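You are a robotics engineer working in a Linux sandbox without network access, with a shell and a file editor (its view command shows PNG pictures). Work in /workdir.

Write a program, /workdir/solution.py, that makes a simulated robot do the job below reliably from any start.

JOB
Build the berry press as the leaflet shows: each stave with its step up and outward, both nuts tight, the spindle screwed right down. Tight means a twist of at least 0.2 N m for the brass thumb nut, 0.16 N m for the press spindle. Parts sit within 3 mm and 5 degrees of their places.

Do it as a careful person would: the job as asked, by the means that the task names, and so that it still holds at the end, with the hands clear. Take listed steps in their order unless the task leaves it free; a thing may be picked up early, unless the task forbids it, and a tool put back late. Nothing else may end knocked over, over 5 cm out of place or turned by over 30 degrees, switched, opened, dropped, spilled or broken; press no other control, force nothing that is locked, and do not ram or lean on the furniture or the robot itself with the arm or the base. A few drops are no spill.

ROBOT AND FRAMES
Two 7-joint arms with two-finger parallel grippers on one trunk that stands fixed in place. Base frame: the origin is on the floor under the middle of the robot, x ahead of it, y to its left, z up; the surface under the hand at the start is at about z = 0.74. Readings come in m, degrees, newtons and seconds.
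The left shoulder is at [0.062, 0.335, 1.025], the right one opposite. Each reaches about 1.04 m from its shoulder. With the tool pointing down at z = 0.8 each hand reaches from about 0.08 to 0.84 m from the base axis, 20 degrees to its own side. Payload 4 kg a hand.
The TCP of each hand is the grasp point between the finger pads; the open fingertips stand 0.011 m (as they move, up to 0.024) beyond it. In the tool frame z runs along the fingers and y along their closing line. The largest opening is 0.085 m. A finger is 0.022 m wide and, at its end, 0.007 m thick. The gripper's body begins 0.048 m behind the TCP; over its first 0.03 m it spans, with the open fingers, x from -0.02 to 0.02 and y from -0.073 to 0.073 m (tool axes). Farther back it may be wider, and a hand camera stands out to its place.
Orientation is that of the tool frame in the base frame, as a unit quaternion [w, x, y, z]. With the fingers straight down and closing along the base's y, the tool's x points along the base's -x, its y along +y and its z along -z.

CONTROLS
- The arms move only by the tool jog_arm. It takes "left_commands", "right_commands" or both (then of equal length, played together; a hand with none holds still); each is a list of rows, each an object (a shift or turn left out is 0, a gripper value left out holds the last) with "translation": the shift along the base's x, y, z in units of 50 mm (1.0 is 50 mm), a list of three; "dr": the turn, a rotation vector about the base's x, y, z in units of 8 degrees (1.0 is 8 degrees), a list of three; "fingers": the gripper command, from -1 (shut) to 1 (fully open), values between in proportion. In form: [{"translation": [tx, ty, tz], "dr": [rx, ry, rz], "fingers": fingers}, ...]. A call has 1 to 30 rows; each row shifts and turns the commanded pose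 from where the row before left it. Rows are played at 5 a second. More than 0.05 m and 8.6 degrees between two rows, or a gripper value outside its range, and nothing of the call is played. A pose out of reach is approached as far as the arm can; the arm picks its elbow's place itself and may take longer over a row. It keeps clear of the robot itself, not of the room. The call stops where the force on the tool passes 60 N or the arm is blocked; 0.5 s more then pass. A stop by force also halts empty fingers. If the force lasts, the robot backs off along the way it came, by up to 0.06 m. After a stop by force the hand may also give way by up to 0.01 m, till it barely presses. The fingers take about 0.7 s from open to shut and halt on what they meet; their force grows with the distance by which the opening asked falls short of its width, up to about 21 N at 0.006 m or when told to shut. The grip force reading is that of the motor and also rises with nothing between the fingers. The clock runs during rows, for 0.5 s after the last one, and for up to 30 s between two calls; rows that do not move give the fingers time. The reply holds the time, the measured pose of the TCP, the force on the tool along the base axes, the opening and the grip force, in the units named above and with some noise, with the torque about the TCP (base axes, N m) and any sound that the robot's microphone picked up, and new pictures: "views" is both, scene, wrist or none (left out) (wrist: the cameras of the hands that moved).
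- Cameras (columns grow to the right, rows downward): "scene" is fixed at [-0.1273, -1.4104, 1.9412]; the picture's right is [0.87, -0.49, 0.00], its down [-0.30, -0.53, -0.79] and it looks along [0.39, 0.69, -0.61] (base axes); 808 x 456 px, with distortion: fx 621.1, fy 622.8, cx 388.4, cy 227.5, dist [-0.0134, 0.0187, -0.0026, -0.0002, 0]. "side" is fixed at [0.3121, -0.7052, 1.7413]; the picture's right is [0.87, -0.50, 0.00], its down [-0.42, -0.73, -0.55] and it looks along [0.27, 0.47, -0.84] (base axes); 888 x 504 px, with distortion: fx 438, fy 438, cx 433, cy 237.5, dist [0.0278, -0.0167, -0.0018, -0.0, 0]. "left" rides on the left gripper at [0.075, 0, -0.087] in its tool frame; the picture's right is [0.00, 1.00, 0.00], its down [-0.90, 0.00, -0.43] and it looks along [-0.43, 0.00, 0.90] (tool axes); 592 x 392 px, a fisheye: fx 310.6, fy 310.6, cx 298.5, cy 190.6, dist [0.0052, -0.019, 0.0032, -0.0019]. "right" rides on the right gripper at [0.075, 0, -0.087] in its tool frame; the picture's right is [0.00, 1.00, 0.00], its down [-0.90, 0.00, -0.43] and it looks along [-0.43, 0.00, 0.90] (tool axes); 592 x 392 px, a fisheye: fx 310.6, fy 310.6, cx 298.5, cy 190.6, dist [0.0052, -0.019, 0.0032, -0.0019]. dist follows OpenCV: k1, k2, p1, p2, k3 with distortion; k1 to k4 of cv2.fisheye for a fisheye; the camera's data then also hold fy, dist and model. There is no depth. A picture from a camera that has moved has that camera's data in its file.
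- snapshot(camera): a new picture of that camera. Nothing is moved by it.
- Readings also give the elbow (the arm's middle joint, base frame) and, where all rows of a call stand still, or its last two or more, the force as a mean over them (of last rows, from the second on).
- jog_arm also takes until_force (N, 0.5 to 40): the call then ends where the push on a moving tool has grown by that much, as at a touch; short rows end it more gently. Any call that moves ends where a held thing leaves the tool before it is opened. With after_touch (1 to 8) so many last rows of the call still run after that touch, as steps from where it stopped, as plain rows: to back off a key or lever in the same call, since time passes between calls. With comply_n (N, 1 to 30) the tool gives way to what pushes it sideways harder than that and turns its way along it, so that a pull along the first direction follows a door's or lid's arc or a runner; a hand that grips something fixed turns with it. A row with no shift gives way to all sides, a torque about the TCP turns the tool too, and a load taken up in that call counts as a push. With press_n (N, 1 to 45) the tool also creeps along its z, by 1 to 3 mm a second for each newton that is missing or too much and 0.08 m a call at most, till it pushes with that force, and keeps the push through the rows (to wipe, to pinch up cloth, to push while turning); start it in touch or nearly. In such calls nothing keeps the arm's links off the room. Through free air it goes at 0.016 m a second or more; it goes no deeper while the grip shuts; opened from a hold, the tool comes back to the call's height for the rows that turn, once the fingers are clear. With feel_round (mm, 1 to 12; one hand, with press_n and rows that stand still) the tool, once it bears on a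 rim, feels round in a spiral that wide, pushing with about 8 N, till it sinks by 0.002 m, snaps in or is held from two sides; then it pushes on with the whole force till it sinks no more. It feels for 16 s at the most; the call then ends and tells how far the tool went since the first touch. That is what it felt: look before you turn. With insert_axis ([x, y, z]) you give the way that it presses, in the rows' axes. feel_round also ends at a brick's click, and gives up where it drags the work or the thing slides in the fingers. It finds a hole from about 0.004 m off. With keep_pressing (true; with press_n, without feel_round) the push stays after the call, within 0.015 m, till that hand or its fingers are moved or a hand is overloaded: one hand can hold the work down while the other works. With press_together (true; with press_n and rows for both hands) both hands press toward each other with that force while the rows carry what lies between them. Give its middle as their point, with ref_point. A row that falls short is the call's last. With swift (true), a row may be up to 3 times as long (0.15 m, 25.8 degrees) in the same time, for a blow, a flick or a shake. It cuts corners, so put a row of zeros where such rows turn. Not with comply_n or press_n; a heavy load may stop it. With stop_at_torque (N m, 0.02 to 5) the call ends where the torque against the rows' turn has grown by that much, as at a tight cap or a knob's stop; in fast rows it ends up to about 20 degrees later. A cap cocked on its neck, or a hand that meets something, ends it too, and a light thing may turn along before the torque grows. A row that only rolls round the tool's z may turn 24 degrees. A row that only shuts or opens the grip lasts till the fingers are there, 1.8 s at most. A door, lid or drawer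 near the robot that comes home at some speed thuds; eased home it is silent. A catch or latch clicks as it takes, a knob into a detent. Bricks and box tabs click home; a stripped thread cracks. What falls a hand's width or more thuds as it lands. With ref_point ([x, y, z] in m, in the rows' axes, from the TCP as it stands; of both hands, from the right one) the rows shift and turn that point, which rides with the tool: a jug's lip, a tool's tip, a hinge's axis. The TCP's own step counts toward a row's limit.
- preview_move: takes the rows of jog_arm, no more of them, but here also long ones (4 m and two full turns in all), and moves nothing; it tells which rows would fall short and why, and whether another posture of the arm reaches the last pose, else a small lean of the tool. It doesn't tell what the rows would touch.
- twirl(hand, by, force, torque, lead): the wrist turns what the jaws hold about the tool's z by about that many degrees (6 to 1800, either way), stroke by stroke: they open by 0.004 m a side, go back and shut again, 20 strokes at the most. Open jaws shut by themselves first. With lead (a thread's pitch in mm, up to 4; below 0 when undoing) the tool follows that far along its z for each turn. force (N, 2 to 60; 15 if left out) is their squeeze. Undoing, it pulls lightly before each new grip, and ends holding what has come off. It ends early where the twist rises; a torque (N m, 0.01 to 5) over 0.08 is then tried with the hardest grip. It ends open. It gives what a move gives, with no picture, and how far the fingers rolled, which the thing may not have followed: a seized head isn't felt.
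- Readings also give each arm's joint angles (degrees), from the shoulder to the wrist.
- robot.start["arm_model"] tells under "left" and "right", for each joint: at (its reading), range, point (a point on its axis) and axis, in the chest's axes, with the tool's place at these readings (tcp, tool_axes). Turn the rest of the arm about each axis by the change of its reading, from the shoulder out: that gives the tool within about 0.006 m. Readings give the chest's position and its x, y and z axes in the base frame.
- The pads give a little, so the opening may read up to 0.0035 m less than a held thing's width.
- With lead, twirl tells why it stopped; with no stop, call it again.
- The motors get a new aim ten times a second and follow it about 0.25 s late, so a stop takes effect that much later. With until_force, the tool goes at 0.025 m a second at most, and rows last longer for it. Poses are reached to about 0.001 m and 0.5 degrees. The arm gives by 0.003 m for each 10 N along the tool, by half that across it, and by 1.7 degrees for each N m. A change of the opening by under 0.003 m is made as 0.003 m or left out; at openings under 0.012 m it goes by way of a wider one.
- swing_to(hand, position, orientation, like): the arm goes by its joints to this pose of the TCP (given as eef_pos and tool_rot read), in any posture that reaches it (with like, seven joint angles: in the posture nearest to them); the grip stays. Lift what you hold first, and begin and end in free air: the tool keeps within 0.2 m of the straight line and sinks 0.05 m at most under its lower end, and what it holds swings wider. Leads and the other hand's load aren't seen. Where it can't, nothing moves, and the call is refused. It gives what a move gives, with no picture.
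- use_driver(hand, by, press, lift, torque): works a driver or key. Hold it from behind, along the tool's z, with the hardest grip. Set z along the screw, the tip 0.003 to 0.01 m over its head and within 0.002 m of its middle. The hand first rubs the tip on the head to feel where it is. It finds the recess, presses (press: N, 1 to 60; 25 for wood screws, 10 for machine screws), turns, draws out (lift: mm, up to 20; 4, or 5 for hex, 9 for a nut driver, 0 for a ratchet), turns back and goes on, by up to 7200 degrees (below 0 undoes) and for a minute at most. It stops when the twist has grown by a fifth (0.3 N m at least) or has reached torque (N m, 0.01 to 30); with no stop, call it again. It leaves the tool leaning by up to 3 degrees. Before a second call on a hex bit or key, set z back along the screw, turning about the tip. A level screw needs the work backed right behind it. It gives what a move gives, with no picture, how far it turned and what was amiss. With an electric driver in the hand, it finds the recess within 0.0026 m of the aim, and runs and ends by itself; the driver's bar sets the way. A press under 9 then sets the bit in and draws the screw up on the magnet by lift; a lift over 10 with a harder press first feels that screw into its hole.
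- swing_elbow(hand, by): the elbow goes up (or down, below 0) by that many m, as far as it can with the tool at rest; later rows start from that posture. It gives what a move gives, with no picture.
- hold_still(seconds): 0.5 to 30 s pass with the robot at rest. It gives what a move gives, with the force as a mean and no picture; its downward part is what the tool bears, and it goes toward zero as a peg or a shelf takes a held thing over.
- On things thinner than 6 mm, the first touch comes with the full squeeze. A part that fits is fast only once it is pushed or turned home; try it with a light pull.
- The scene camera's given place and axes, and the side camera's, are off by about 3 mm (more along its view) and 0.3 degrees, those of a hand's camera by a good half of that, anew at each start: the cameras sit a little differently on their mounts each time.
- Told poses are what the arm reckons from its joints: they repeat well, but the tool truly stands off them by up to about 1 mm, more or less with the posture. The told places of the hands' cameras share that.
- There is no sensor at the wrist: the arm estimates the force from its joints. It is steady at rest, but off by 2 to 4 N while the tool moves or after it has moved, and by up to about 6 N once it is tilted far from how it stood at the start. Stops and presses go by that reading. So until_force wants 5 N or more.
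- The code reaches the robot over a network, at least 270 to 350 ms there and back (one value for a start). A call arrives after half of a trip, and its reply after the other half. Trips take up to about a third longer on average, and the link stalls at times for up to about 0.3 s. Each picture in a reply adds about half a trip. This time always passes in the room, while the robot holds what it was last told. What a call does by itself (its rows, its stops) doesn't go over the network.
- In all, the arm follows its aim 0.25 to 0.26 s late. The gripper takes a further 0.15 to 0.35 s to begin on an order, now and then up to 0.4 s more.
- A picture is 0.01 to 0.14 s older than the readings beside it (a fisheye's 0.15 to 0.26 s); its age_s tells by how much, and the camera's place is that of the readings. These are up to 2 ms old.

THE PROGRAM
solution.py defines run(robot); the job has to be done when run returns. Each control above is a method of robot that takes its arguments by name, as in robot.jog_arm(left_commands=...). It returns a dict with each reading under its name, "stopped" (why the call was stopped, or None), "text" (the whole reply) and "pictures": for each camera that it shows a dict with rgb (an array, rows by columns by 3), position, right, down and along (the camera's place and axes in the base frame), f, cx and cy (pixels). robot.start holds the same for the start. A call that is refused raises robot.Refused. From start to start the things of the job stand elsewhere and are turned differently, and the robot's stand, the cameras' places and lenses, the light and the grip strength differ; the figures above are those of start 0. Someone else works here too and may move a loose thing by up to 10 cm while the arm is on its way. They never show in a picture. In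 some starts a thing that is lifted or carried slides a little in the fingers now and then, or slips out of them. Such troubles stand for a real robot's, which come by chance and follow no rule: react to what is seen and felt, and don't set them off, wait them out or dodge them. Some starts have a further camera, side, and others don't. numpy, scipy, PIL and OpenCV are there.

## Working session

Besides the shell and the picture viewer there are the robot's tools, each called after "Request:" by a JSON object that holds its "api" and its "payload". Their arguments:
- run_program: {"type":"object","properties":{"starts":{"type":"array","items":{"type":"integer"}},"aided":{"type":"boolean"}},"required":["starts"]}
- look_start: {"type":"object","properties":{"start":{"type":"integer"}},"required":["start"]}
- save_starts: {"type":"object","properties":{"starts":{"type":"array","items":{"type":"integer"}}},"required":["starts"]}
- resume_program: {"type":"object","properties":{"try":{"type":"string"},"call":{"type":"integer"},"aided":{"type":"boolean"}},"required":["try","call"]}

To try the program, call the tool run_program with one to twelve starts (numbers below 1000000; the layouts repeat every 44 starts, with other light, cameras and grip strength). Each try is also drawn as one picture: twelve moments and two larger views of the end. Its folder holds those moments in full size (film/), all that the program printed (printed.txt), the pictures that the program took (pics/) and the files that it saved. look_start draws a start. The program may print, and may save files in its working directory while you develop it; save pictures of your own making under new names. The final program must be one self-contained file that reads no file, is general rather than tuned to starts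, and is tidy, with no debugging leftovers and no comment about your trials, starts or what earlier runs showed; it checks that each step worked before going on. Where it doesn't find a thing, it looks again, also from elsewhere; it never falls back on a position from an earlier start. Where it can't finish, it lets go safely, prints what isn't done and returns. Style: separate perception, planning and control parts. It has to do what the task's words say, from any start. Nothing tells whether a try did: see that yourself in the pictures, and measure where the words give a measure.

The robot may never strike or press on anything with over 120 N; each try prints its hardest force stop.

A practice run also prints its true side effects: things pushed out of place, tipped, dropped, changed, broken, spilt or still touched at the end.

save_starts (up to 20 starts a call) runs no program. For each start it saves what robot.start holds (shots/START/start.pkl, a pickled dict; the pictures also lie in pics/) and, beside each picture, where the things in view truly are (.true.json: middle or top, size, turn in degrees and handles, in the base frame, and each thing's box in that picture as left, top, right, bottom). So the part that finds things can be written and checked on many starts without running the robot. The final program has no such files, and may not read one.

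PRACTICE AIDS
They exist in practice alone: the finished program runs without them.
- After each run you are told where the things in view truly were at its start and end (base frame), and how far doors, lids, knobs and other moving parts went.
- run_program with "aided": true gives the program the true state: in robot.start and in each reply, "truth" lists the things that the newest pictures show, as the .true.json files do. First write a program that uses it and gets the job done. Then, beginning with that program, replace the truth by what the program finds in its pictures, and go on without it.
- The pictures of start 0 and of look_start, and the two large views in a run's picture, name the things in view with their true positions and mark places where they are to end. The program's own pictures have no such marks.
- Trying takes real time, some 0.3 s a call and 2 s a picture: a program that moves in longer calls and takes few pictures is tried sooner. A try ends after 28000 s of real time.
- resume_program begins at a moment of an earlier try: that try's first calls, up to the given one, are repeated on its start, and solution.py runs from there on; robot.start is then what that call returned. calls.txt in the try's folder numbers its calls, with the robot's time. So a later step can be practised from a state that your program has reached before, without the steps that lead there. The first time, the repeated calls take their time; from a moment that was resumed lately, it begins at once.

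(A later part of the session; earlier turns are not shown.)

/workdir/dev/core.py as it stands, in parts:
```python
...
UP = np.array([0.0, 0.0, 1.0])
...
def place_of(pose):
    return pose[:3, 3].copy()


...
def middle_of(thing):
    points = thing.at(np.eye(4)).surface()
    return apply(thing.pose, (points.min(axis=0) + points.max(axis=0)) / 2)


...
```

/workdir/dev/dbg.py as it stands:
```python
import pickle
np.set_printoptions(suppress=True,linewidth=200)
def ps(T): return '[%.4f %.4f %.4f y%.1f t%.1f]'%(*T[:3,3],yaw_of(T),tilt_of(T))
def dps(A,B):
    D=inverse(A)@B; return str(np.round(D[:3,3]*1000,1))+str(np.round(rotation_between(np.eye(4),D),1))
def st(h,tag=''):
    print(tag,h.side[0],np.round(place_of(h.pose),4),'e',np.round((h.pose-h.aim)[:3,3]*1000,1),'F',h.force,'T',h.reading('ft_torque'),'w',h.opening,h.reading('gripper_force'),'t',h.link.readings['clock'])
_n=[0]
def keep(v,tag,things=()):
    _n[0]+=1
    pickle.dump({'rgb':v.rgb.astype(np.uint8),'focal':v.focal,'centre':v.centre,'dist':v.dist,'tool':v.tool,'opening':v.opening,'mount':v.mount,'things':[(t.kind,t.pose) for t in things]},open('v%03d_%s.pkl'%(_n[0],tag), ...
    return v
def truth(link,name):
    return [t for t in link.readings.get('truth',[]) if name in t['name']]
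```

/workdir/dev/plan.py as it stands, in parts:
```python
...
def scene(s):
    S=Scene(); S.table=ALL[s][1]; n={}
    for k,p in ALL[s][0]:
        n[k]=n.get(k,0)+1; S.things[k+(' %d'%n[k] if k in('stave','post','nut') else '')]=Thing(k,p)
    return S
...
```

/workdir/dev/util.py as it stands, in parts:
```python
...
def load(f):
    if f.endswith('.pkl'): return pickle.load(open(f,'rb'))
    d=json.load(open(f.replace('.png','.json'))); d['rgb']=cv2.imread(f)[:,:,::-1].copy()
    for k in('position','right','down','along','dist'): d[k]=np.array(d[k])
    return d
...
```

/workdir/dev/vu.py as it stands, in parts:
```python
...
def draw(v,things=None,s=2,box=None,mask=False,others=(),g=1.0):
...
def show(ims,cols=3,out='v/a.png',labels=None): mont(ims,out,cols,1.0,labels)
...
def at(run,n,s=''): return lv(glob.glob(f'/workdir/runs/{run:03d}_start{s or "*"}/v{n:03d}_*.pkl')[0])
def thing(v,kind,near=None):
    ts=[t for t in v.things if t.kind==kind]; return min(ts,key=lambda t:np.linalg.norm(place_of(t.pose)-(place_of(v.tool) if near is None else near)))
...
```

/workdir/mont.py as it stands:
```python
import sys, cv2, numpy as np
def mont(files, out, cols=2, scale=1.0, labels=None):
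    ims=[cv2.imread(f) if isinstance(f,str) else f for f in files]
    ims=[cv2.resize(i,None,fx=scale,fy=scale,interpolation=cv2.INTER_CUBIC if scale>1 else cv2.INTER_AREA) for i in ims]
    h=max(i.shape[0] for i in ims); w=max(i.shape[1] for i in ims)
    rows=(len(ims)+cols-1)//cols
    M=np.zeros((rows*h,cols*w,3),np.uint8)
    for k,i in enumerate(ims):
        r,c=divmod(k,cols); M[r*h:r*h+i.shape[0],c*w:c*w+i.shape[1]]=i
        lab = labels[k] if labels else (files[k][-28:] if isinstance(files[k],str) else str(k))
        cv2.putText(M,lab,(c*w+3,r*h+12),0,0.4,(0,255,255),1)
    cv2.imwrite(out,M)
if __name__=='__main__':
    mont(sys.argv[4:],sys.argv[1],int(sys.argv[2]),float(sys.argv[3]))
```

View /workdir/v/a.png

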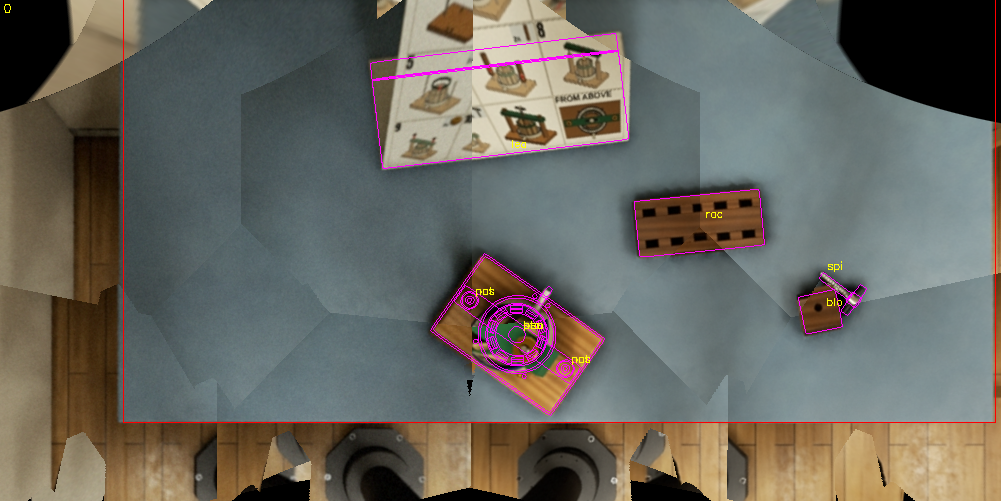

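```bash
cd /workdir; grep -v "TRUTH\|no free way for the hand\|] fit \|saved" runs/061_start25/log.txt | cut -c1-210 | awk -F'[][]' '$2>=150 && $2<=400' | grep -v "locate pan\|touch \[ 0.  0. -*22\|opening"
```

```text
[154] locate base 2 [-0.1 -0.3  0. ][0. 0. 0.] 0.82 1060 <measure
[154] == step 3 checking the cameras
[161] mount [ 1.1  0.9 -0.1][-0.  0.  0.] [0.4902 -0.0219 0.7680 y171.6 t0.0]
[170] mount [ 1.2  0.5 -5.5][-0.  0.  0.] [0.4890 -0.0213 0.7680 y171.5 t0.0]
[170] == step 4 the stave in slot 4
[173] locate stave 1 [0.2 0.7 0. ][0.  0.  0.5] 0.61 106 <measure
[177] touch [  0.   0. -22.] False went -22.5 [0.6462 -0.4622 0.8472 y75.8 t179.8] [-1.   0.5  1. ]
[177] grip stave 8 right [0.6458 -0.4618 0.8466 y76.1 t180.0] lean0
[181] locate_held stave 1 [-4.  -0.9  0.3][ 0.2 -0.3  0.7] 0.96 79 <measure_load
[185] touch [ -0.  -0. -13.] False went -12.6 [0.4964 -0.0647 0.7803 y-80.7 t0.1] [-1.4  0.1  0.7]
[186] touch [ -0.   -0.  -14.3] True went -8.0 [0.4966 -0.0650 0.7723 y-80.8 t0.1] [-1.3 -0.5  1.4]
[189] presence stave 0.56
[189] == step 5 the stave in slot 5
[192] locate stave 1 [-0.4  2.   0. ][ 0.   0.  11.6] 0.28 76 <measure
[192] TROUBLE the stave 7 is not seen where it was < fit_stave obtain take reach_for measure
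[193] touch [0. 0. 0.] False went 0.0 [0.2403 0.4997 1.0799 y45.0 t179.8] [ 0.6  0.3 -0.6]
[194] touch [0. 0. 0.] False went 0.0 [0.6355 -0.5032 0.8975 y75.6 t179.8] [-1.2 -0.6 -0.6]
[220] survey  MISSING []
[220] == step 5 the stave in slot 5
[223] locate stave 1 [-2.1 -0.8  0. ][0.  0.  2.7] 0.54 89 <measure
[229] touch [  0.   0. -22.] False went -21.8 [0.6336 -0.5036 0.8472 y78.3 t179.8] [ 0.7 -0.6 -0.4]
[229] grip stave 7 right [0.6339 -0.5035 0.8471 y78.4 t180.0] lean0
[233] locate_held stave 1 [-4.2  0.7 -0.1][-0.1 -0.1  0.2] 0.70 77 <measure_load
[240] touch [ -0.  -0. -13.] False went -12.2 [0.5214 -0.0524 0.7806 y-44.6 t0.1] [-1.6 -0.7 -0.5]
[241] touch [ -0.   -0.  -14.6] True went -9.0 [0.5216 -0.0521 0.7716 y-44.6 t0.1] [-1.6 -0.7  0.3]
[244] presence stave 0.62
[244] == step 6 the stave in slot 6
[247] locate stave 1 [-3.2  1.4  0. ][0.  0.  5.1] 0.43 76 <measure
[253] touch [  0.   0. -22.] False went -22.7 [0.6536 -0.4203 0.8468 y80.6 t179.8] [-0.7 -0.1 -0.9]
[253] grip stave 9 right [0.6533 -0.4196 0.8474 y80.8 t180.0] lean0
[257] locate_held stave 1 [-4.  -1.4 -0.2][-0.6 -0.4  0.8] 0.88 77 <measure_load
[264] touch [ -0.  -0. -13.] False went -12.6 [0.5334 -0.0279 0.7806 y-8.3 t0.3] [-0.9 -0.9 -0.2]
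[265] touch [ -0.   -0.  -14.6] True went -9.0 [0.5335 -0.0279 0.7716 y-8.3 t0.1] [-0.6  0.5  0.5]
[268] presence stave 0.52
[268] == step 7 the stave in slot 7
[271] locate stave 1 [-3.4  0.9  0. ][ 0.   0.  10.8] 0.44 77 <measure
[274] touch [  0.   0. -22.] False went -21.6 [0.6224 -0.5432 0.8473 y86.4 t180.0] [-1.3 -0.5  0.5]
[274] grip stave 6 right [0.6223 -0.5424 0.8476 y86.4 t180.0] lean0
[278] locate_held stave 1 [-0.6 -1.3  0. ][-0.7  0.2  0. ] 0.11 71 <measure_load
[278] TROUBLE the stave 6 is not seen in the fingers < go fit_stave seat line_up measure_load
[279] touch [0. 0. 0.] False went 0.0 [0.2400 0.5000 1.0804 y44.8 t180.0] [ 0.4 -0.4 -2. ]
[280] touch [0. 0. 0.] False went 0.0 [0.4791 -0.0043 0.8793 y27.5 t0.1] [-1.1  0.3 -1.6]
[282] locate_held stave 1 [-5.1 -1.8 -0.6][-0.8  0.7  0.5] 0.81 77 <measure_load
[284] touch [ -0.  -0. -70.] True went -60.6 [0.5793 -0.2277 0.7396 y-89.9 t0.3] [-1.2 -0.3  0.7]
[311] survey  MISSING ['stave 3', 'stave 4', 'stave 5', 'stave 6', 'stave 10']
[311] hunt stave 10 [0.5793 -0.2274 0.7400 y84.7 t0.0] mid [ 0.579 -0.227  0.788] 12s
[320] hunt stave 13 [0.5792 -0.2278 0.7400 y89.4 t0.0] mid [ 0.579 -0.228  0.788] 11s
[320] hunt stave 10 [0.6469 -0.3788 0.7400 y174.7 t0.0] mid [ 0.647 -0.379  0.788] 26s
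[329] hunt stave 13 [0.6986 -0.3874 0.7620 y-6.0 t0.0] mid [ 0.699 -0.387  0.81 ] 26s
[338] hunt stave 16 [0.6985 -0.3872 0.7400 y173.6 t0.0] mid [ 0.699 -0.387  0.788] 35s
[338] hunt stave 10 [0.6469 -0.3788 0.7400 y174.7 t0.0] mid [ 0.647 -0.379  0.788] 25s
[347] hunt stave 13 NONE 32s
[356] hunt stave 16 NONE 41s
[356] hunt stave 10 [0.6469 -0.3788 0.7400 y174.7 t0.0] mid [ 0.647 -0.379  0.788] 28s
[365] hunt stave 13 [0.6476 -0.3781 0.7400 y170.5 t0.0] mid [ 0.648 -0.378  0.788] 25s
[365] hunt stave 10 [0.6844 -0.4706 0.7400 y169.9 t0.0] mid [ 0.684 -0.471  0.788] 23s
[374] hunt stave 13 NONE 26s
[383] hunt stave 16 NONE 28s
[383] == step 7 the stave in slot 7
[386] locate stave 1 [-0.3 -1.9  0. ][ 0.   0.  -0.1] 0.93 112 <measure
[392] touch [  0.   0. -22.] False went -21.4 [0.6497 -0.3759 0.8423 y-99.5 t179.8] [-0.7 -0.9 -0.1]
[392] grip stave 6 right [0.6506 -0.3765 0.8426 y-99.6 t180.0] lean0
[395] locate_held stave 1 [-0.1  1.1  0.8][0.9 0.2 0. ] 0.95 74 <measure_load
[398] locate_held stave 1 [-0.4  0.   0.1][-0.  0.  0.] 0.91 74 <measure_load
```

```bash
cd /workdir; grep "survey base" runs/061_start25/log.txt | head -1 | cut -c1-400; cat > /tmp/t1.py <<'E'
from vu import *
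import json
for s in range(32):
    T=json.load(open(glob.glob(f'shots/{s}/pics/*scene.true.json')[0]))
    T=T if isinstance(T,list) else T.get('things',T)
    ys=[t['yaw'] for t in T if 'stave' in t['name']]
    print(s,np.round(ys[:10]).astype(int).tolist(),end='; ')
ims=[]
for n in (173,192,181,278):
    v=at(61,n,25); t=thing(v,'stave',place_of(v.tool)-0.1*UP)
    ims.append(draw(v,[t],3,(middle_of(t)+0.02*UP,80,75)))
show(ims,2)
E
cd dev; PYTHONPATH=$PYTHONPATH:. python3 /tmp/t1.py
```

```text
[28] survey base[0.6292 -0.1567 0.7400 y-173.7 t0.0] leaflet[0.8214 -0.1015 0.7400 y12.7 t0.0] rack[0.6735 -0.4696 0.7400 y-14.4 t0.0] pan[0.6343 0.0705 0.7400 y-176.0 t0.0] beam[0.4887 -0.3226 0.7400 y89.9 t0.0] hoop[0.6288 0.2574 0.7400 y-1.3 t0.0] stamp[0.4605 0.0992 0.7400 y5.1 t0.0] block[0.5240 -0.5222 0.7400 y-0.4 t0.0] post 1[0.4524 0.1977 0.7400 y2.5 t0.0] post 2[0.4697 -0.1290 0.7400 y0.
0 [-90, -90, -90, -90, -90, -90, -90, -90, -90, -90]; 1 [-90, -90, -90, -90, -90, -90, -90, -90, -90, -90]; 2 [-88, -88, -88, -88, -88, -88, -88, -88, -88, -88]; 3 [-120, -120, -120, -120, -120, -120, -120, -120, -120, -120]; 4 [-83, -83, -83, -83, -83, -83, -83, -83, -83, -83]; 5 [-96, -96, -96, -96, -96, -96, -96, -96, -96, -96]; 6 [-101, -101, -101, -101, -101, -101, -101, -101, -101, -101]; 7 [-73, -73, -73, -73, -73, -73, -73, -73, -73, -73]; 8 [-96, -96, -96, -96, -96, -96, -96, -96, -96, -96]; 9 [-79, -79, -79, -79, -79, -79, -79, -79, -79, -79]; 10 [-81, -81, -81, -81, -81, -81, -81, -81, -81, -81]; 11 [-59, -59, -59, -59, -59, -59, -59, -59, -59, -59]; 12 [-74, -74, -74, -74, -74, -74, -74, -74, -74, -74]; 13 [-107, -107, -107, -107, -107, -107, -107, -107, -107, -107]; 14 [-109, -109, -109, -109, -109, -109, -109, -109, -109, -109]; 15 [-86, -86, -86, -86, -86, -86, -86,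 -86, -86, -86]; 16 [-105, -105, -105, -105, -105, -105, -105, -105, -105, -105]; 17 [-96, -96, -96, -96, -96, -96, -96, -96, -96, -96]; 18 [-78, -78, -78, -78, -78, -78, -78, -78, -78, -78]; 19 [-107, -107, -107, -107, -107, -107, -107, -107, -107, -107]; 20 [-93, -93, -93, -93, -93, -93, -93, -93, -93, -93]; 21 [-90, -90, -90, -90, -90, -90, -90, -90, -90, -90]; 22 [-110, -110, -110, -110, -110, -110, -110, -110, -110, -110]; 23 [-75, -75, -75, -75, -75, -75, -75, -75, -75, -75]; 24 [-84, -84, -84, -84, -84, -84, -84, -84, -84, -84]; 25 [-104, -104, -104, -104, -104, -104, -104, -104, -104, -104]; 26 [-89, -89, -89, -89, -89, -89, -89, -89, -89, -89]; 27 [-117, -117, -117, -117, -117, -117, -117, -117, -117, -117]; 28 [-87, -87, -87, -87, -87, -87, -87, -87, -87, -87]; 29 [-91, -91, -91, -91, -91, -91, -91, -91, -91, -91]; 30 [-93, -93, -93, -93, -93, -93, -93, -93, -93, -93]; 31 [-83, -83, -83, -83, -83, -83, -83, -83, -83, -83]; 
```

View /workdir/v/a.png

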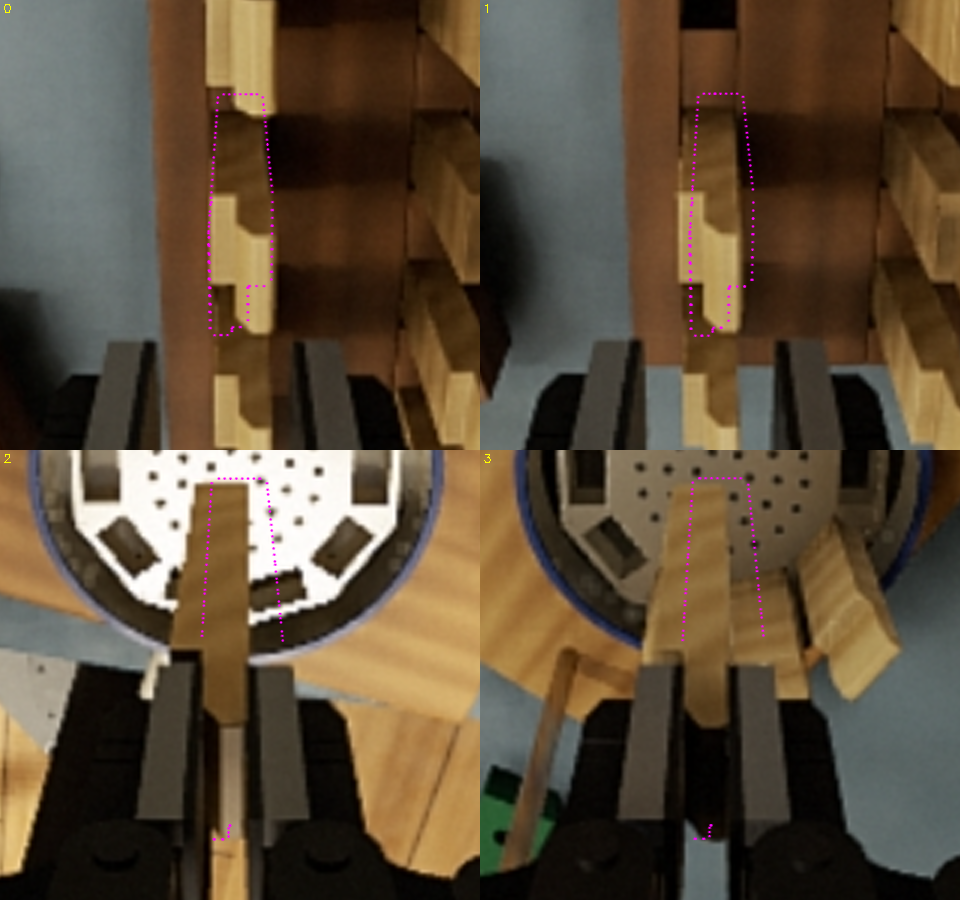

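```bash
cd /workdir; grep -v "TRUTH\|no free way for the hand\|] fit \|saved" runs/061_start26/log.txt | cut -c1-210 | awk -F'[][]' '$2>=745 && $2<=815'; echo; grep -v "TRUTH\|no free way for the hand\|] fit \|saved" runs/061_start13/log.txt | cut -c1-210 | awk -F'[][]' '$2>=640 && $2<=760'; awk '$1>=797 && $1<=812' runs/061_start26/calls.txt | cut -c1-250; head -3 runs/061_start26/calls.txt | cut -c1-200
```

```text
[748] touch [ -1.3  -0.2 -22. ] False went -22.3 [0.4190 -0.3913 0.7680 y6.7 t176.8] [ 0.5  0.9 -0.1]
[748] grip spindle right [0.4183 -0.3912 0.7682 y6.8 t176.7] lean3
[749] opening 0.0116
[751] locate_held spindle 1 [ 0.   0.3 -0.1][ 0.1 -0.  -0. ] 0.74 108 <measure_load
[753] locate_held spindle 1 [ 0.  -0.2  0.1][-0. -0.  0.] 0.68 109 <measure_load
[755] touch [ -0.  -0. -25.] True went -15.4 [0.4733 -0.5625 0.7459 y88.6 t86.8] [-2.5  0.3  3.5]
[762] locate beam 2 [ 0.4 -0.3  0. ][ 0.   0.  -0.1] 0.83 559 <measure
[765] locate spindle 1 [-0.   1.2 -0.7][ 0.6  0.  -0. ] 0.73 165 <measure
[771] touch [ -0.1  -9.9 -19.7] False went -19.5 [0.4720 -0.5154 0.7694 y-90.5 t153.2] [ 2.4 -0.2 -0.1]
[771] grip spindle right [0.4722 -0.5151 0.7694 y-90.6 t153.3] lean27
[772] opening 0.0116
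[774] locate_held spindle 1 [-0.   0.2  0.4][ 0. -0. -0.] 0.63 91 <measure_load
[776] locate_held spindle 1 [ 0.   0.1 -0.1][ 0.  0. -0.] 0.64 91 <measure_load
[776] locate beam 1 [0.9 0.7 0. ][0.  0.  0.1] 0.87 227 <line_up
[781] locate_held spindle 2 [-0.3  0.5  0. ][-0.4 -0.4  7.4] 1.03 229 <measure_load
[784] touch [ -0.  -0. -12.] True went -2.3 [0.4910 0.0033 0.9145 y124.8 t0.1] [ 0.  -1.5  4.2]
[789] locate_held spindle 2 [-0.6 -1.6 -0.5][-1.3  0.   5.1] 1.04 245 <measure_load
[792] locate_held spindle 2 [-0.4 -0.5 -0. ][-0.7  0.6 -0. ] 0.98 237 <measure_load
[798] touch [ -0.  -0. -12.] True went -4.3 [0.4914 0.0016 0.9127 y125.0 t0.3] [-2.2 -4.5  2.3]
[803] locate_held spindle 2 [-0.9  0.5  0.1][2.6 1.2 5.5] 0.68 245 <measure_load
[805] TROUBLE the right hand falls short of its aim < persist persist go start_spindle move
[806] touch [0. 0. 0.] False went 0.2 [0.5222 0.1283 1.0241 y-22.2 t125.1] [-1.  -1.9  0.3]
[808] STOP jog_arm stopped in row 7 (right hand): the arm was blocked; the commanded pose is now the measured one
[808] touch [ 0.  0. 40.] True went 12.0 [0.5087 -0.0237 0.9284 y126.4 t7.8] [  1.2  -1.9 -23.1]
[811] SOUND ['heard: thud']

[641] locate_held spindle 2 [ 0.4  0.6 -0.6][ 2.7  1.4 -7.5] 0.72 287 <measure_load
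[644] locate_held spindle 2 [ 0.4  0.8 -0.9][ 2.2 -1.4 -1.5] 0.61 278 <measure_load
[650] touch [ -0.  -0. -12.] True went 0.1 [0.4287 -0.0387 0.9173 y118.2 t0.4] [ 4.2 -2.7  4. ]
[655] locate_held spindle 2 [-1.8 -0.7 -2.5][-1.9  2.8 -0.7] 0.87 287 <measure_load
[658] locate_held spindle 2 [-0.3 -0.  -0.2][-0.2 -0.5  1.3] 0.83 256 <measure_load
[664] touch [ -0.  -0. -12.] True went -3.9 [0.4300 -0.0387 0.9136 y118.2 t0.6] [2.7 1.6 2.2]
[669] locate_held spindle 2 [-0.   0.9 -1.3][1.3 0.9 6.8] 0.64 274 <measure_load
[671] TROUBLE the right hand falls short of its aim < persist persist go start_spindle move
[672] touch [0. 0. 0.] False went 0.1 [0.4789 0.0811 1.0236 y-30.2 t125.3] [-0.2  1.4  0.5]
[674] touch [ 0.  0. 40.] False went 48.0 [0.4293 -0.0390 0.9672 y118.1 t1.2] [ 1.8 -0.4 -0.7]
[676] locate_held spindle 1 [ 0.  -0.   1.6][-0. -0.  0.] 0.41 112 <measure_load
[678] touch [ -0.  -0. -70.] True went -59.5 [0.5344 -0.2574 0.7461 y-122.9 t86.5] [-0.4  1.   1.2]
[706] survey base[0.4375 -0.0456 0.7400 y173.7 t0.0] pan[0.4389 -0.0465 0.7680 y173.9 t0.0] stave 5[0.4480 -0.0896 0.7720 y-78.1 t0.0] stave 4[0.4716 -0.0760 0.7720 y-42.1 t0.0] stave 3[0.4827 -0.0512 0.7720 y-
[706] hunt spindle 10 [0.5412 -0.2530 0.7460 y-118.6 t86.7] mid [ 0.522 -0.288  0.748] 4s
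[715] hunt spindle 13 [0.5412 -0.2532 0.7460 y-119.5 t86.7] mid [ 0.522 -0.288  0.748] 7s
[715] == step 23 starting the spindle
[720] locate beam 2 [-0.3  0.3  0. ][ 0.   0.  -0.4] 0.81 568 <measure
[723] locate spindle 1 [-0.  -0.8 -0.1][-3.1  0.   0.2] 1.05 166 <measure
[726] touch [  4.4   8.9 -19.7] False went -20.0 [0.5194 -0.2952 0.7695 y63.5 t153.3] [-1.   1.8  2. ]
[726] grip spindle right [0.5195 -0.2947 0.7693 y63.6 t153.3] lean27
[727] opening 0.0116
[729] locate_held spindle 1 [ 0.  -0.1  0.6][-0. -0. -0.] 0.71 89 <measure_load
[731] locate_held spindle 1 [-0.  -0.1 -0.2][-0. -0.  0.] 0.67 88 <measure_load
[731] locate beam 1 [-0.1  0.7  0. ][0.  0.  0.1] 0.74 217 <line_up
[736] locate_held spindle 2 [-0.5 -0.5  0. ][-0.7 -0.6 -6.6] 0.86 239 <measure_load
[740] touch [ -0.  -0. -12.] True went -4.2 [0.4370 -0.0458 0.9128 y113.4 t0.5] [0.3 1.2 2.4]
[746] == step 24 screwing the spindle down
[751] locate_on_axis spindle 1 [ 0.1  0.6 -1. ][ 0.   0.  -5.1] 1.29 186 <measure_on_thread
[756] locate_on_axis spindle 1 [-0.2 -0.2  0.2][0.  0.  0.6] 1.19 244 <measure_on_thread
797 1973.2 s jog_arm
798 1975.0 s jog_arm
799 1976.7 s jog_arm
800 1978.4 s jog_arm
801 1979.7 s jog_arm
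802 1981.1 s jog_arm
803 1982.6 s jog_arm
804 1985.0 s jog_arm
805 1986.1 s jog_arm
806 1987.2 s jog_arm
807 1991.3 s jog_arm
808 1994.1 s jog_arm
809 1996.1 s jog_arm
810 1998.1 s jog_arm
811 2001.8 s jog_arm
812 2008.5 s swing_to
1 1.4 s jog_arm
2 9.9 s swing_to
3 11.1 s jog_arm
```

```bash
cd /workdir; ls runs/061_start26/v{78,79,80}*; cat > /tmp/t1.py <<'E'
from vu import *
ims=[];L=[]
for s,ns in ((26,(788,789,791,792,802,803)),(13,(654,655,657,658,668,669))):
  for n in ns:
    v=at(61,n,s); t=thing(v,'spindle'); print(s,n,v.name[-6:],ps(v.tool),ps(t.pose))
    b=thing(v,'beam')
    ims.append(draw(v,[t],2,(place_of(b.pose)+0.05*UP,62,75))); L.append('%d %d'%(s,n))
show(ims,6,labels=L)
E
cd dev; PYTHONPATH=$PYTHONPATH:. python3 /tmp/t1.py
```

```text
runs/061_start26/v780_r.pkl
runs/061_start26/v781_l.pkl
runs/061_start26/v788_r.pkl
runs/061_start26/v789_l.pkl
runs/061_start26/v791_r.pkl
runs/061_start26/v792_l.pkl
runs/061_start26/v802_r.pkl
runs/061_start26/v803_l.pkl
26 788 _r.pkl [0.4931 -0.0175 0.9699 y-86.9 t120.5] [0.4907 0.0025 0.9215 y101.1 t0.1]
26 789 _l.pkl [0.5221 0.1282 1.0243 y-22.2 t125.2] [0.4907 0.0025 0.9214 y100.9 t0.2]
26 791 _r.pkl [0.4989 -0.0159 0.9712 y-69.7 t120.7] [0.4914 0.0022 0.9221 y124.7 t0.4]
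26 792 _l.pkl [0.5220 0.1282 1.0243 y-22.2 t125.2] [0.4913 0.0022 0.9221 y124.7 t0.3]
26 802 _r.pkl [0.4909 -0.0177 0.9655 y-94.8 t120.8] [0.4911 0.0015 0.9163 y101.1 t0.7]
26 803 _l.pkl [0.5222 0.1281 1.0242 y-22.2 t125.2] [0.4909 0.0015 0.9163 y101.0 t0.7]
13 654 _r.pkl [0.4337 -0.0575 0.9697 y-60.8 t112.2] [0.4295 -0.0375 0.9241 y94.1 t0.1]
13 655 _l.pkl [0.4785 0.0810 1.0238 y-30.2 t125.3] [0.4295 -0.0375 0.9242 y94.1 t0.0]
13 657 _r.pkl [0.4441 -0.0567 0.9691 y-38.2 t109.1] [0.4311 -0.0403 0.9220 y117.8 t0.2]
13 658 _l.pkl [0.4785 0.0810 1.0238 y-30.2 t125.3] [0.4309 -0.0402 0.9221 y117.9 t0.1]
13 668 _r.pkl [0.4356 -0.0589 0.9648 y-66.1 t110.1] [0.4304 -0.0399 0.9171 y94.1 t1.0]
13 669 _l.pkl [0.4788 0.0810 1.0237 y-30.2 t125.3] [0.4302 -0.0398 0.9172 y94.2 t1.0]
```

View /workdir/v/a.png

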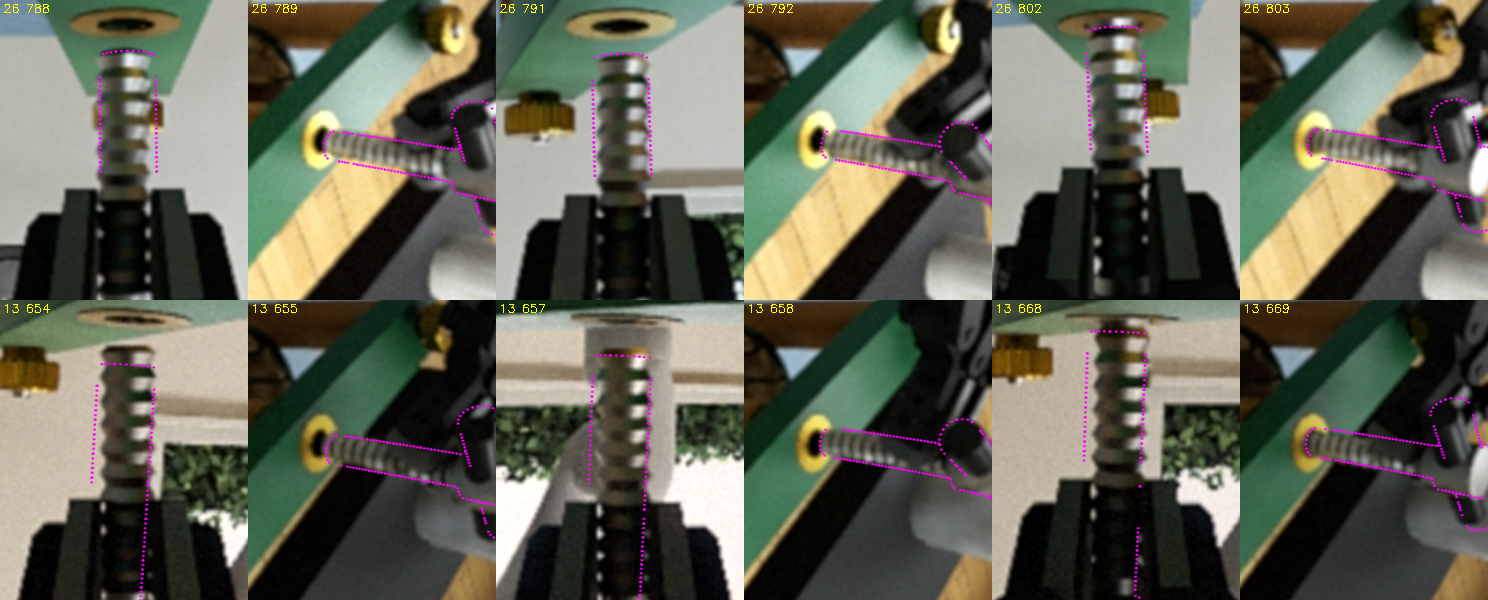

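```bash
cd /workdir; grep -v "TRUTH\|no free way for the hand\|] fit \|saved" runs/061_start29/log.txt | cut -c1-210 | awk -F'[][]' '$2>=700 && $2<=900' | grep -v "touch \[0. 0. 0"; grep -v "TRUTH\|no free way for the hand\|] fit \|saved" runs/061_start29/log.txt | cut -c1-210 | awk -F'[][]' '$2>=530 && $2<=556'
```

```text
[701] locate base 2 [ 0.3 -0.1  0. ][0.  0.  0.3] 0.82 459 <measure
[704] locate nut 1 [ 0.6 -0.4  0. ][0.  0.  1.5] 1.00 99 <measure
[707] touch [  0.   0. -22.] False went -22.7 [0.4419 -0.2516 0.7654 y1.5 t179.6] [ 0.5 -0.7  0.2]
[707] grip nut 1 right [0.4446 -0.2499 0.7671 y1.5 t180.0] lean0
[708] opening 0.0259
[710] locate_held nut 1 [-0.4 -0.1 -0.3][-0.  0. -0.] 0.97 97 <measure_load
[711] STOP jog_arm stopped in row 5 (right hand): the held thing left the tool; the commanded pose is now the measured one
[711] TROUBLE the right hand stopped in row 5 (right hand): the held thing left the tool; the commanded pose is now the measured one < seat <lambda> line_up travel move
[738] survey  MISSING ['nut 1']
[738] hunt nut 10 [0.4391 -0.2218 0.7560 y130.0 t180.0] mid [ 0.439 -0.222  0.748] 7s
[747] hunt nut 13 [0.4332 -0.2262 0.7444 y11.4 t48.8] mid [ 0.438 -0.223  0.75 ] 5s
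[747] == step 19 starting nut 1
[747] plan_move nut [0.4332 -0.2262 0.7444 y11.4 t48.8] -> ('right', '[0.3890 -0.2490 0.7400 y120.0 t0.0]')
[750] locate nut 1 [0.1 0.3 0.2][ 0.  0. -0.] 0.76 75 <measure
[752] touch [-11.6   0.4 -18.7] False went -18.8 [0.4539 -0.2265 0.7786 y-106.1 t148.3] [ 2.8 -1.4  0.2]
[752] grip nut 1 right [0.4543 -0.2266 0.7785 y-106.4 t148.3] lean32
[755] TROUBLE the fingers did not get hold of the nut 1 < obtain set_aside take close_on close_on
[783] survey  MISSING ['nut 1']
[783] hunt nut 10 [0.4447 -0.2254 0.7400 y-165.0 t0.0] mid [ 0.445 -0.225  0.748] 9s
[792] hunt nut 13 [0.4438 -0.2255 0.7400 y-115.0 t0.0] mid [ 0.444 -0.226  0.748] 8s
[792] == step 19 starting nut 1
[797] locate base 2 [-0.2 -0.2  0. ][ 0.   0.  -0.1] 0.82 459 <measure
[800] locate nut 1 [-0.1  0.2  0. ][ 0.   0.  -0.7] 0.52 106 <measure
[803] touch [  0.   0. -22.] False went -22.1 [0.4440 -0.2255 0.7665 y-55.4 t179.9] [0.8 0.8 1.5]
[803] grip nut 1 right [0.4449 -0.2248 0.7667 y-55.7 t180.0] lean0
[804] opening 0.0268
[806] locate_held nut 1 [-1.  -1.   0.1][ 0.  0. -0.] 0.31 97 <measure_load
[807] STOP jog_arm stopped in row 6 (right hand): the held thing left the tool; the commanded pose is now the measured one
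[807] SOUND ['heard: thud']
[807] TROUBLE the right hand stopped in row 6 (right hand): the held thing left the tool; the commanded pose is now the measured one < seat <lambda> line_up travel move
[833] survey  MISSING ['nut 1']
[833] hunt nut 10 [0.4507 -0.1853 0.7560 y-150.0 t180.0] mid [ 0.451 -0.185  0.748] 8s
[842] hunt nut 13 [0.4504 -0.1856 0.7560 y-180.0 t180.0] mid [ 0.45  -0.186  0.748] 8s
[842] == step 19 starting nut 1
[842] plan_move nut [0.4504 -0.1856 0.7560 y-180.0 t180.0] -> ('right', '[0.4379 -0.7280 0.7530 y120.0 t90.0]')
[845] locate nut 1 [-3.4  3.2  0. ][0. 0. 0.] 0.50 84 <measure
[851] touch [  5.5   9.5 -19.1] False went -19.5 [0.4435 -0.2002 0.7686 y-119.8 t150.5] [-2.1 -4.8  2. ]
[851] grip nut 1 right [0.4451 -0.1997 0.7679 y-120.0 t150.0] lean30
[852] opening 0.0256
[854] locate_held nut 1 [-1.1  1.3 -0.2][-0. -0. -0.] 0.26 109 <measure_load
[856] locate_held nut 1 [ 0.4  0.6 -0.1][-0. -0.  0.] 0.38 117 <measure_load
[858] touch [ -0.  -0. -25.] False went -24.7 [0.4376 -0.7280 0.7437 y120.1 t90.1] [ 1.8 -1.  -0.4]
[869] hunt nut 3 [0.4349 -0.7307 0.7560 y-137.8 t180.0] mid [ 0.435 -0.731  0.748] 3s
[869] plan_move nut [0.4349 -0.7307 0.7560 y-137.8 t180.0] -> ('right', '[0.4060 -0.7179 0.7530 y-30.0 t90.0]')
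[872] locate nut 1 [0.6 0.2 0. ][-0.  0. -0.] 0.66 125 <measure
[874] touch [-10.8  -2.3 -19.1] False went -19.7 [0.4523 -0.7267 0.7689 y12.3 t150.1] [0.9 0.  0.3]
[874] grip nut 1 right [0.4530 -0.7269 0.7688 y12.2 t150.0] lean30
[875] STOP jog_arm stopped in row 1 (right hand): the held thing left the tool; the commanded pose is now the measured one
[877] TROUBLE the fingers did not get hold of the nut 1 < obtain set_aside take close_on close_on
[534] locate pan 2 [ 0.  -0.3  0. ][ 0.  0. -0.] 1.00 144 <measure
[537] locate stamp 1 [-0.7 -0.7  0. ][0.  0.  1.5] 0.60 169 <measure
[539] touch [  0.   0. -22.] False went -22.4 [0.4068 0.1048 0.8427 y-25.0 t179.8] [-0.8  0.   0.5]
[539] grip stamp left [0.4066 0.1050 0.8429 y-25.0 t180.0] lean0
[540] opening 0.0275
[542] locate_held stamp 1 [0.4 0.  0.1][ 0.6  0.9 -0. ] 0.92 169 <measure_load
[544] locate_held stamp 1 [-0.1 -0.1 -0.2][-0.3  0.2 -0. ] 0.84 173 <measure_load
[544] locate pan 1 [-14.4  -3.2   0. ][ 0.   0.  20.4] 0.21 14 <line_up
[549] touch [ -0.  -0. -15.] False went -15.0 [0.4894 -0.0580 0.8547 y0.6 t0.1] [-1.7  0.  -0.1]
[550] touch [ -0.   -0.  -70.7] True went -58.4 [0.4902 -0.0583 0.7964 y0.6 t0.0] [-1.   0.6  1.8]
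[551] touch [ -0.   -0.  -12.4] True went 0.0 [0.4900 -0.0582 0.7964 y0.6 t0.0] [-0.9 -0.4  1.9]
[552] touch [ -0.   -0.  -12.4] True went 0.1 [0.4902 -0.0582 0.7965 y0.6 t0.0] [-1.3 -0.3  2.5]
[552] TROUBLE the stamp does not go all the way down < persist go fit_stamp insert bottom_out
[553] touch [0. 0. 0.] False went -0.1 [0.2410 -0.4997 1.0802 y-45.0 t179.8] [1.3 0.4 0.4]
[554] touch [  0.   0. 100.] False went 100.6 [0.4894 -0.0580 0.8971 y0.6 t0.0] [-1.8 -0.3 -1.6]
[555] STOP jog_arm stopped in row 13 (left hand): the held thing left the tool; the commanded pose is now the measured one
[555] TROUBLE the left hand stopped in row 13 (left hand): the held thing left the tool; the commanded pose is now the measured one < clear_hands withdraw put_away travel move
[556] touch [0. 0. 0.] False went 0.1 [0.2410 -0.4997 1.0803 y-45.0 t179.8] [ 0.6 -0.8 -1.7]
```

```bash
cd /workdir; f() { echo "### $1"; grep -v "TRUTH\|no free way for the hand\|] fit \|saved\|touch \[0. 0. 0" runs/061_start$1/log.txt | cut -c1-190 | awk -F'[][]' "\$2>=$2 && \$2<=$3"; }; grep -n "TROUBLE" runs/061_start5/log.txt | grep -v "no free way for the hand" | cut -c1-120; f 23 548 562; f 31 125 186;  f 1 636 646
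```

```text
42:[105] TROUBLE there is no free way for the load < seat <lambda> line_up travel load_route
221:[484] TROUBLE the post 2 does not go all the way down < persist go fit_post insert bottom_out
### 23
[552] locate_held beam 1 [-0.  -0.1  0.1][ 0.   0.1 -0. ] 0.93 261 <measure_load
[553] touch [-0. -0. -9.] True went -4.2 [0.4526 0.0214 0.9311 y88.9 t1.3] [ 0.3  1.2 -0.5]
[554] locate_held beam 1 [ 0.  -0.3  0.9][ 0.1 -0.   0. ] 0.69 255 <measure_load
[561] locate_held beam 1 [ 0.2 -0.6  0.2][ 0.1 -0.8 -0.1] 0.19 258 <measure_load
[561] TROUBLE the beam is not seen in the fingers < persist persist go fit_beam measure_load
### 31
[128] locate base 2 [ 0.2 -0.3  0. ][ 0.   0.  -0.3] 0.84 901 <measure
[131] locate pan 1 [0.7 0.1 0. ][0.  0.  0.1] 1.00 72 <measure
[136] touch [ -2.  -10.8 -19.1] False went -15.6 [0.4165 0.3883 0.7766 y79.2 t150.3] [2.1 2.9 6.4]
[136] grip pan left [0.4133 0.3871 0.7724 y79.5 t150.0] lean30
[139] TROUBLE the fingers did not get hold of the pan < insert obtain take close_on close_on
[166] survey  MISSING ['post 2']
[166] hunt post 10 [0.3482 0.1931 0.7400 y5.0 t0.0] mid [0.349 0.193 0.802] 6s
[176] hunt post 13 [0.3477 0.1927 0.7400 y-129.9 t0.0] mid [0.348 0.192 0.802] 13s
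[176] == step 2 the pan
[181] locate base 2 [-0.2 -0.1  0. ][ 0.  0. -0.] 0.83 901 <measure
[184] locate pan 1 [ 7.5 -5.   0. ][0. 0. 0.] 0.18 72 <measure
[184] TROUBLE the pan is not seen where it was < insert obtain take reach_for measure
### 1
[636] locate spindle 1 [0.2 4.2 2.6][ 2.1  0.  -0.1] 0.65 144 <measure
[643] touch [ -1.2   0.5 -22. ] True went 0.4 [0.3712 -0.4679 0.7930 y-23.8 t176.7] [ 0.4 -1.6  3. ]
[644] TROUBLE the fingers met something on the way to the spindle < start_spindle obtain set_aside take reach_for
```

```bash
cd /workdir; cat > /tmp/t1.py <<'E'
from vu import *
ims=[];L=[]
for s,ns,k in ((29,(750,800,806,845,854,856,872),'nut'),):
  for n in ns:
    v=at(61,n,s); t=thing(v,k)
    ims.append(draw(v,[t],4,(middle_of(t),45,45))); L.append('%d %d'%(s,n))
show(ims,4,labels=L)
E
cd dev; PYTHONPATH=$PYTHONPATH:. python3 /tmp/t1.py
```

```text
(no output)
```

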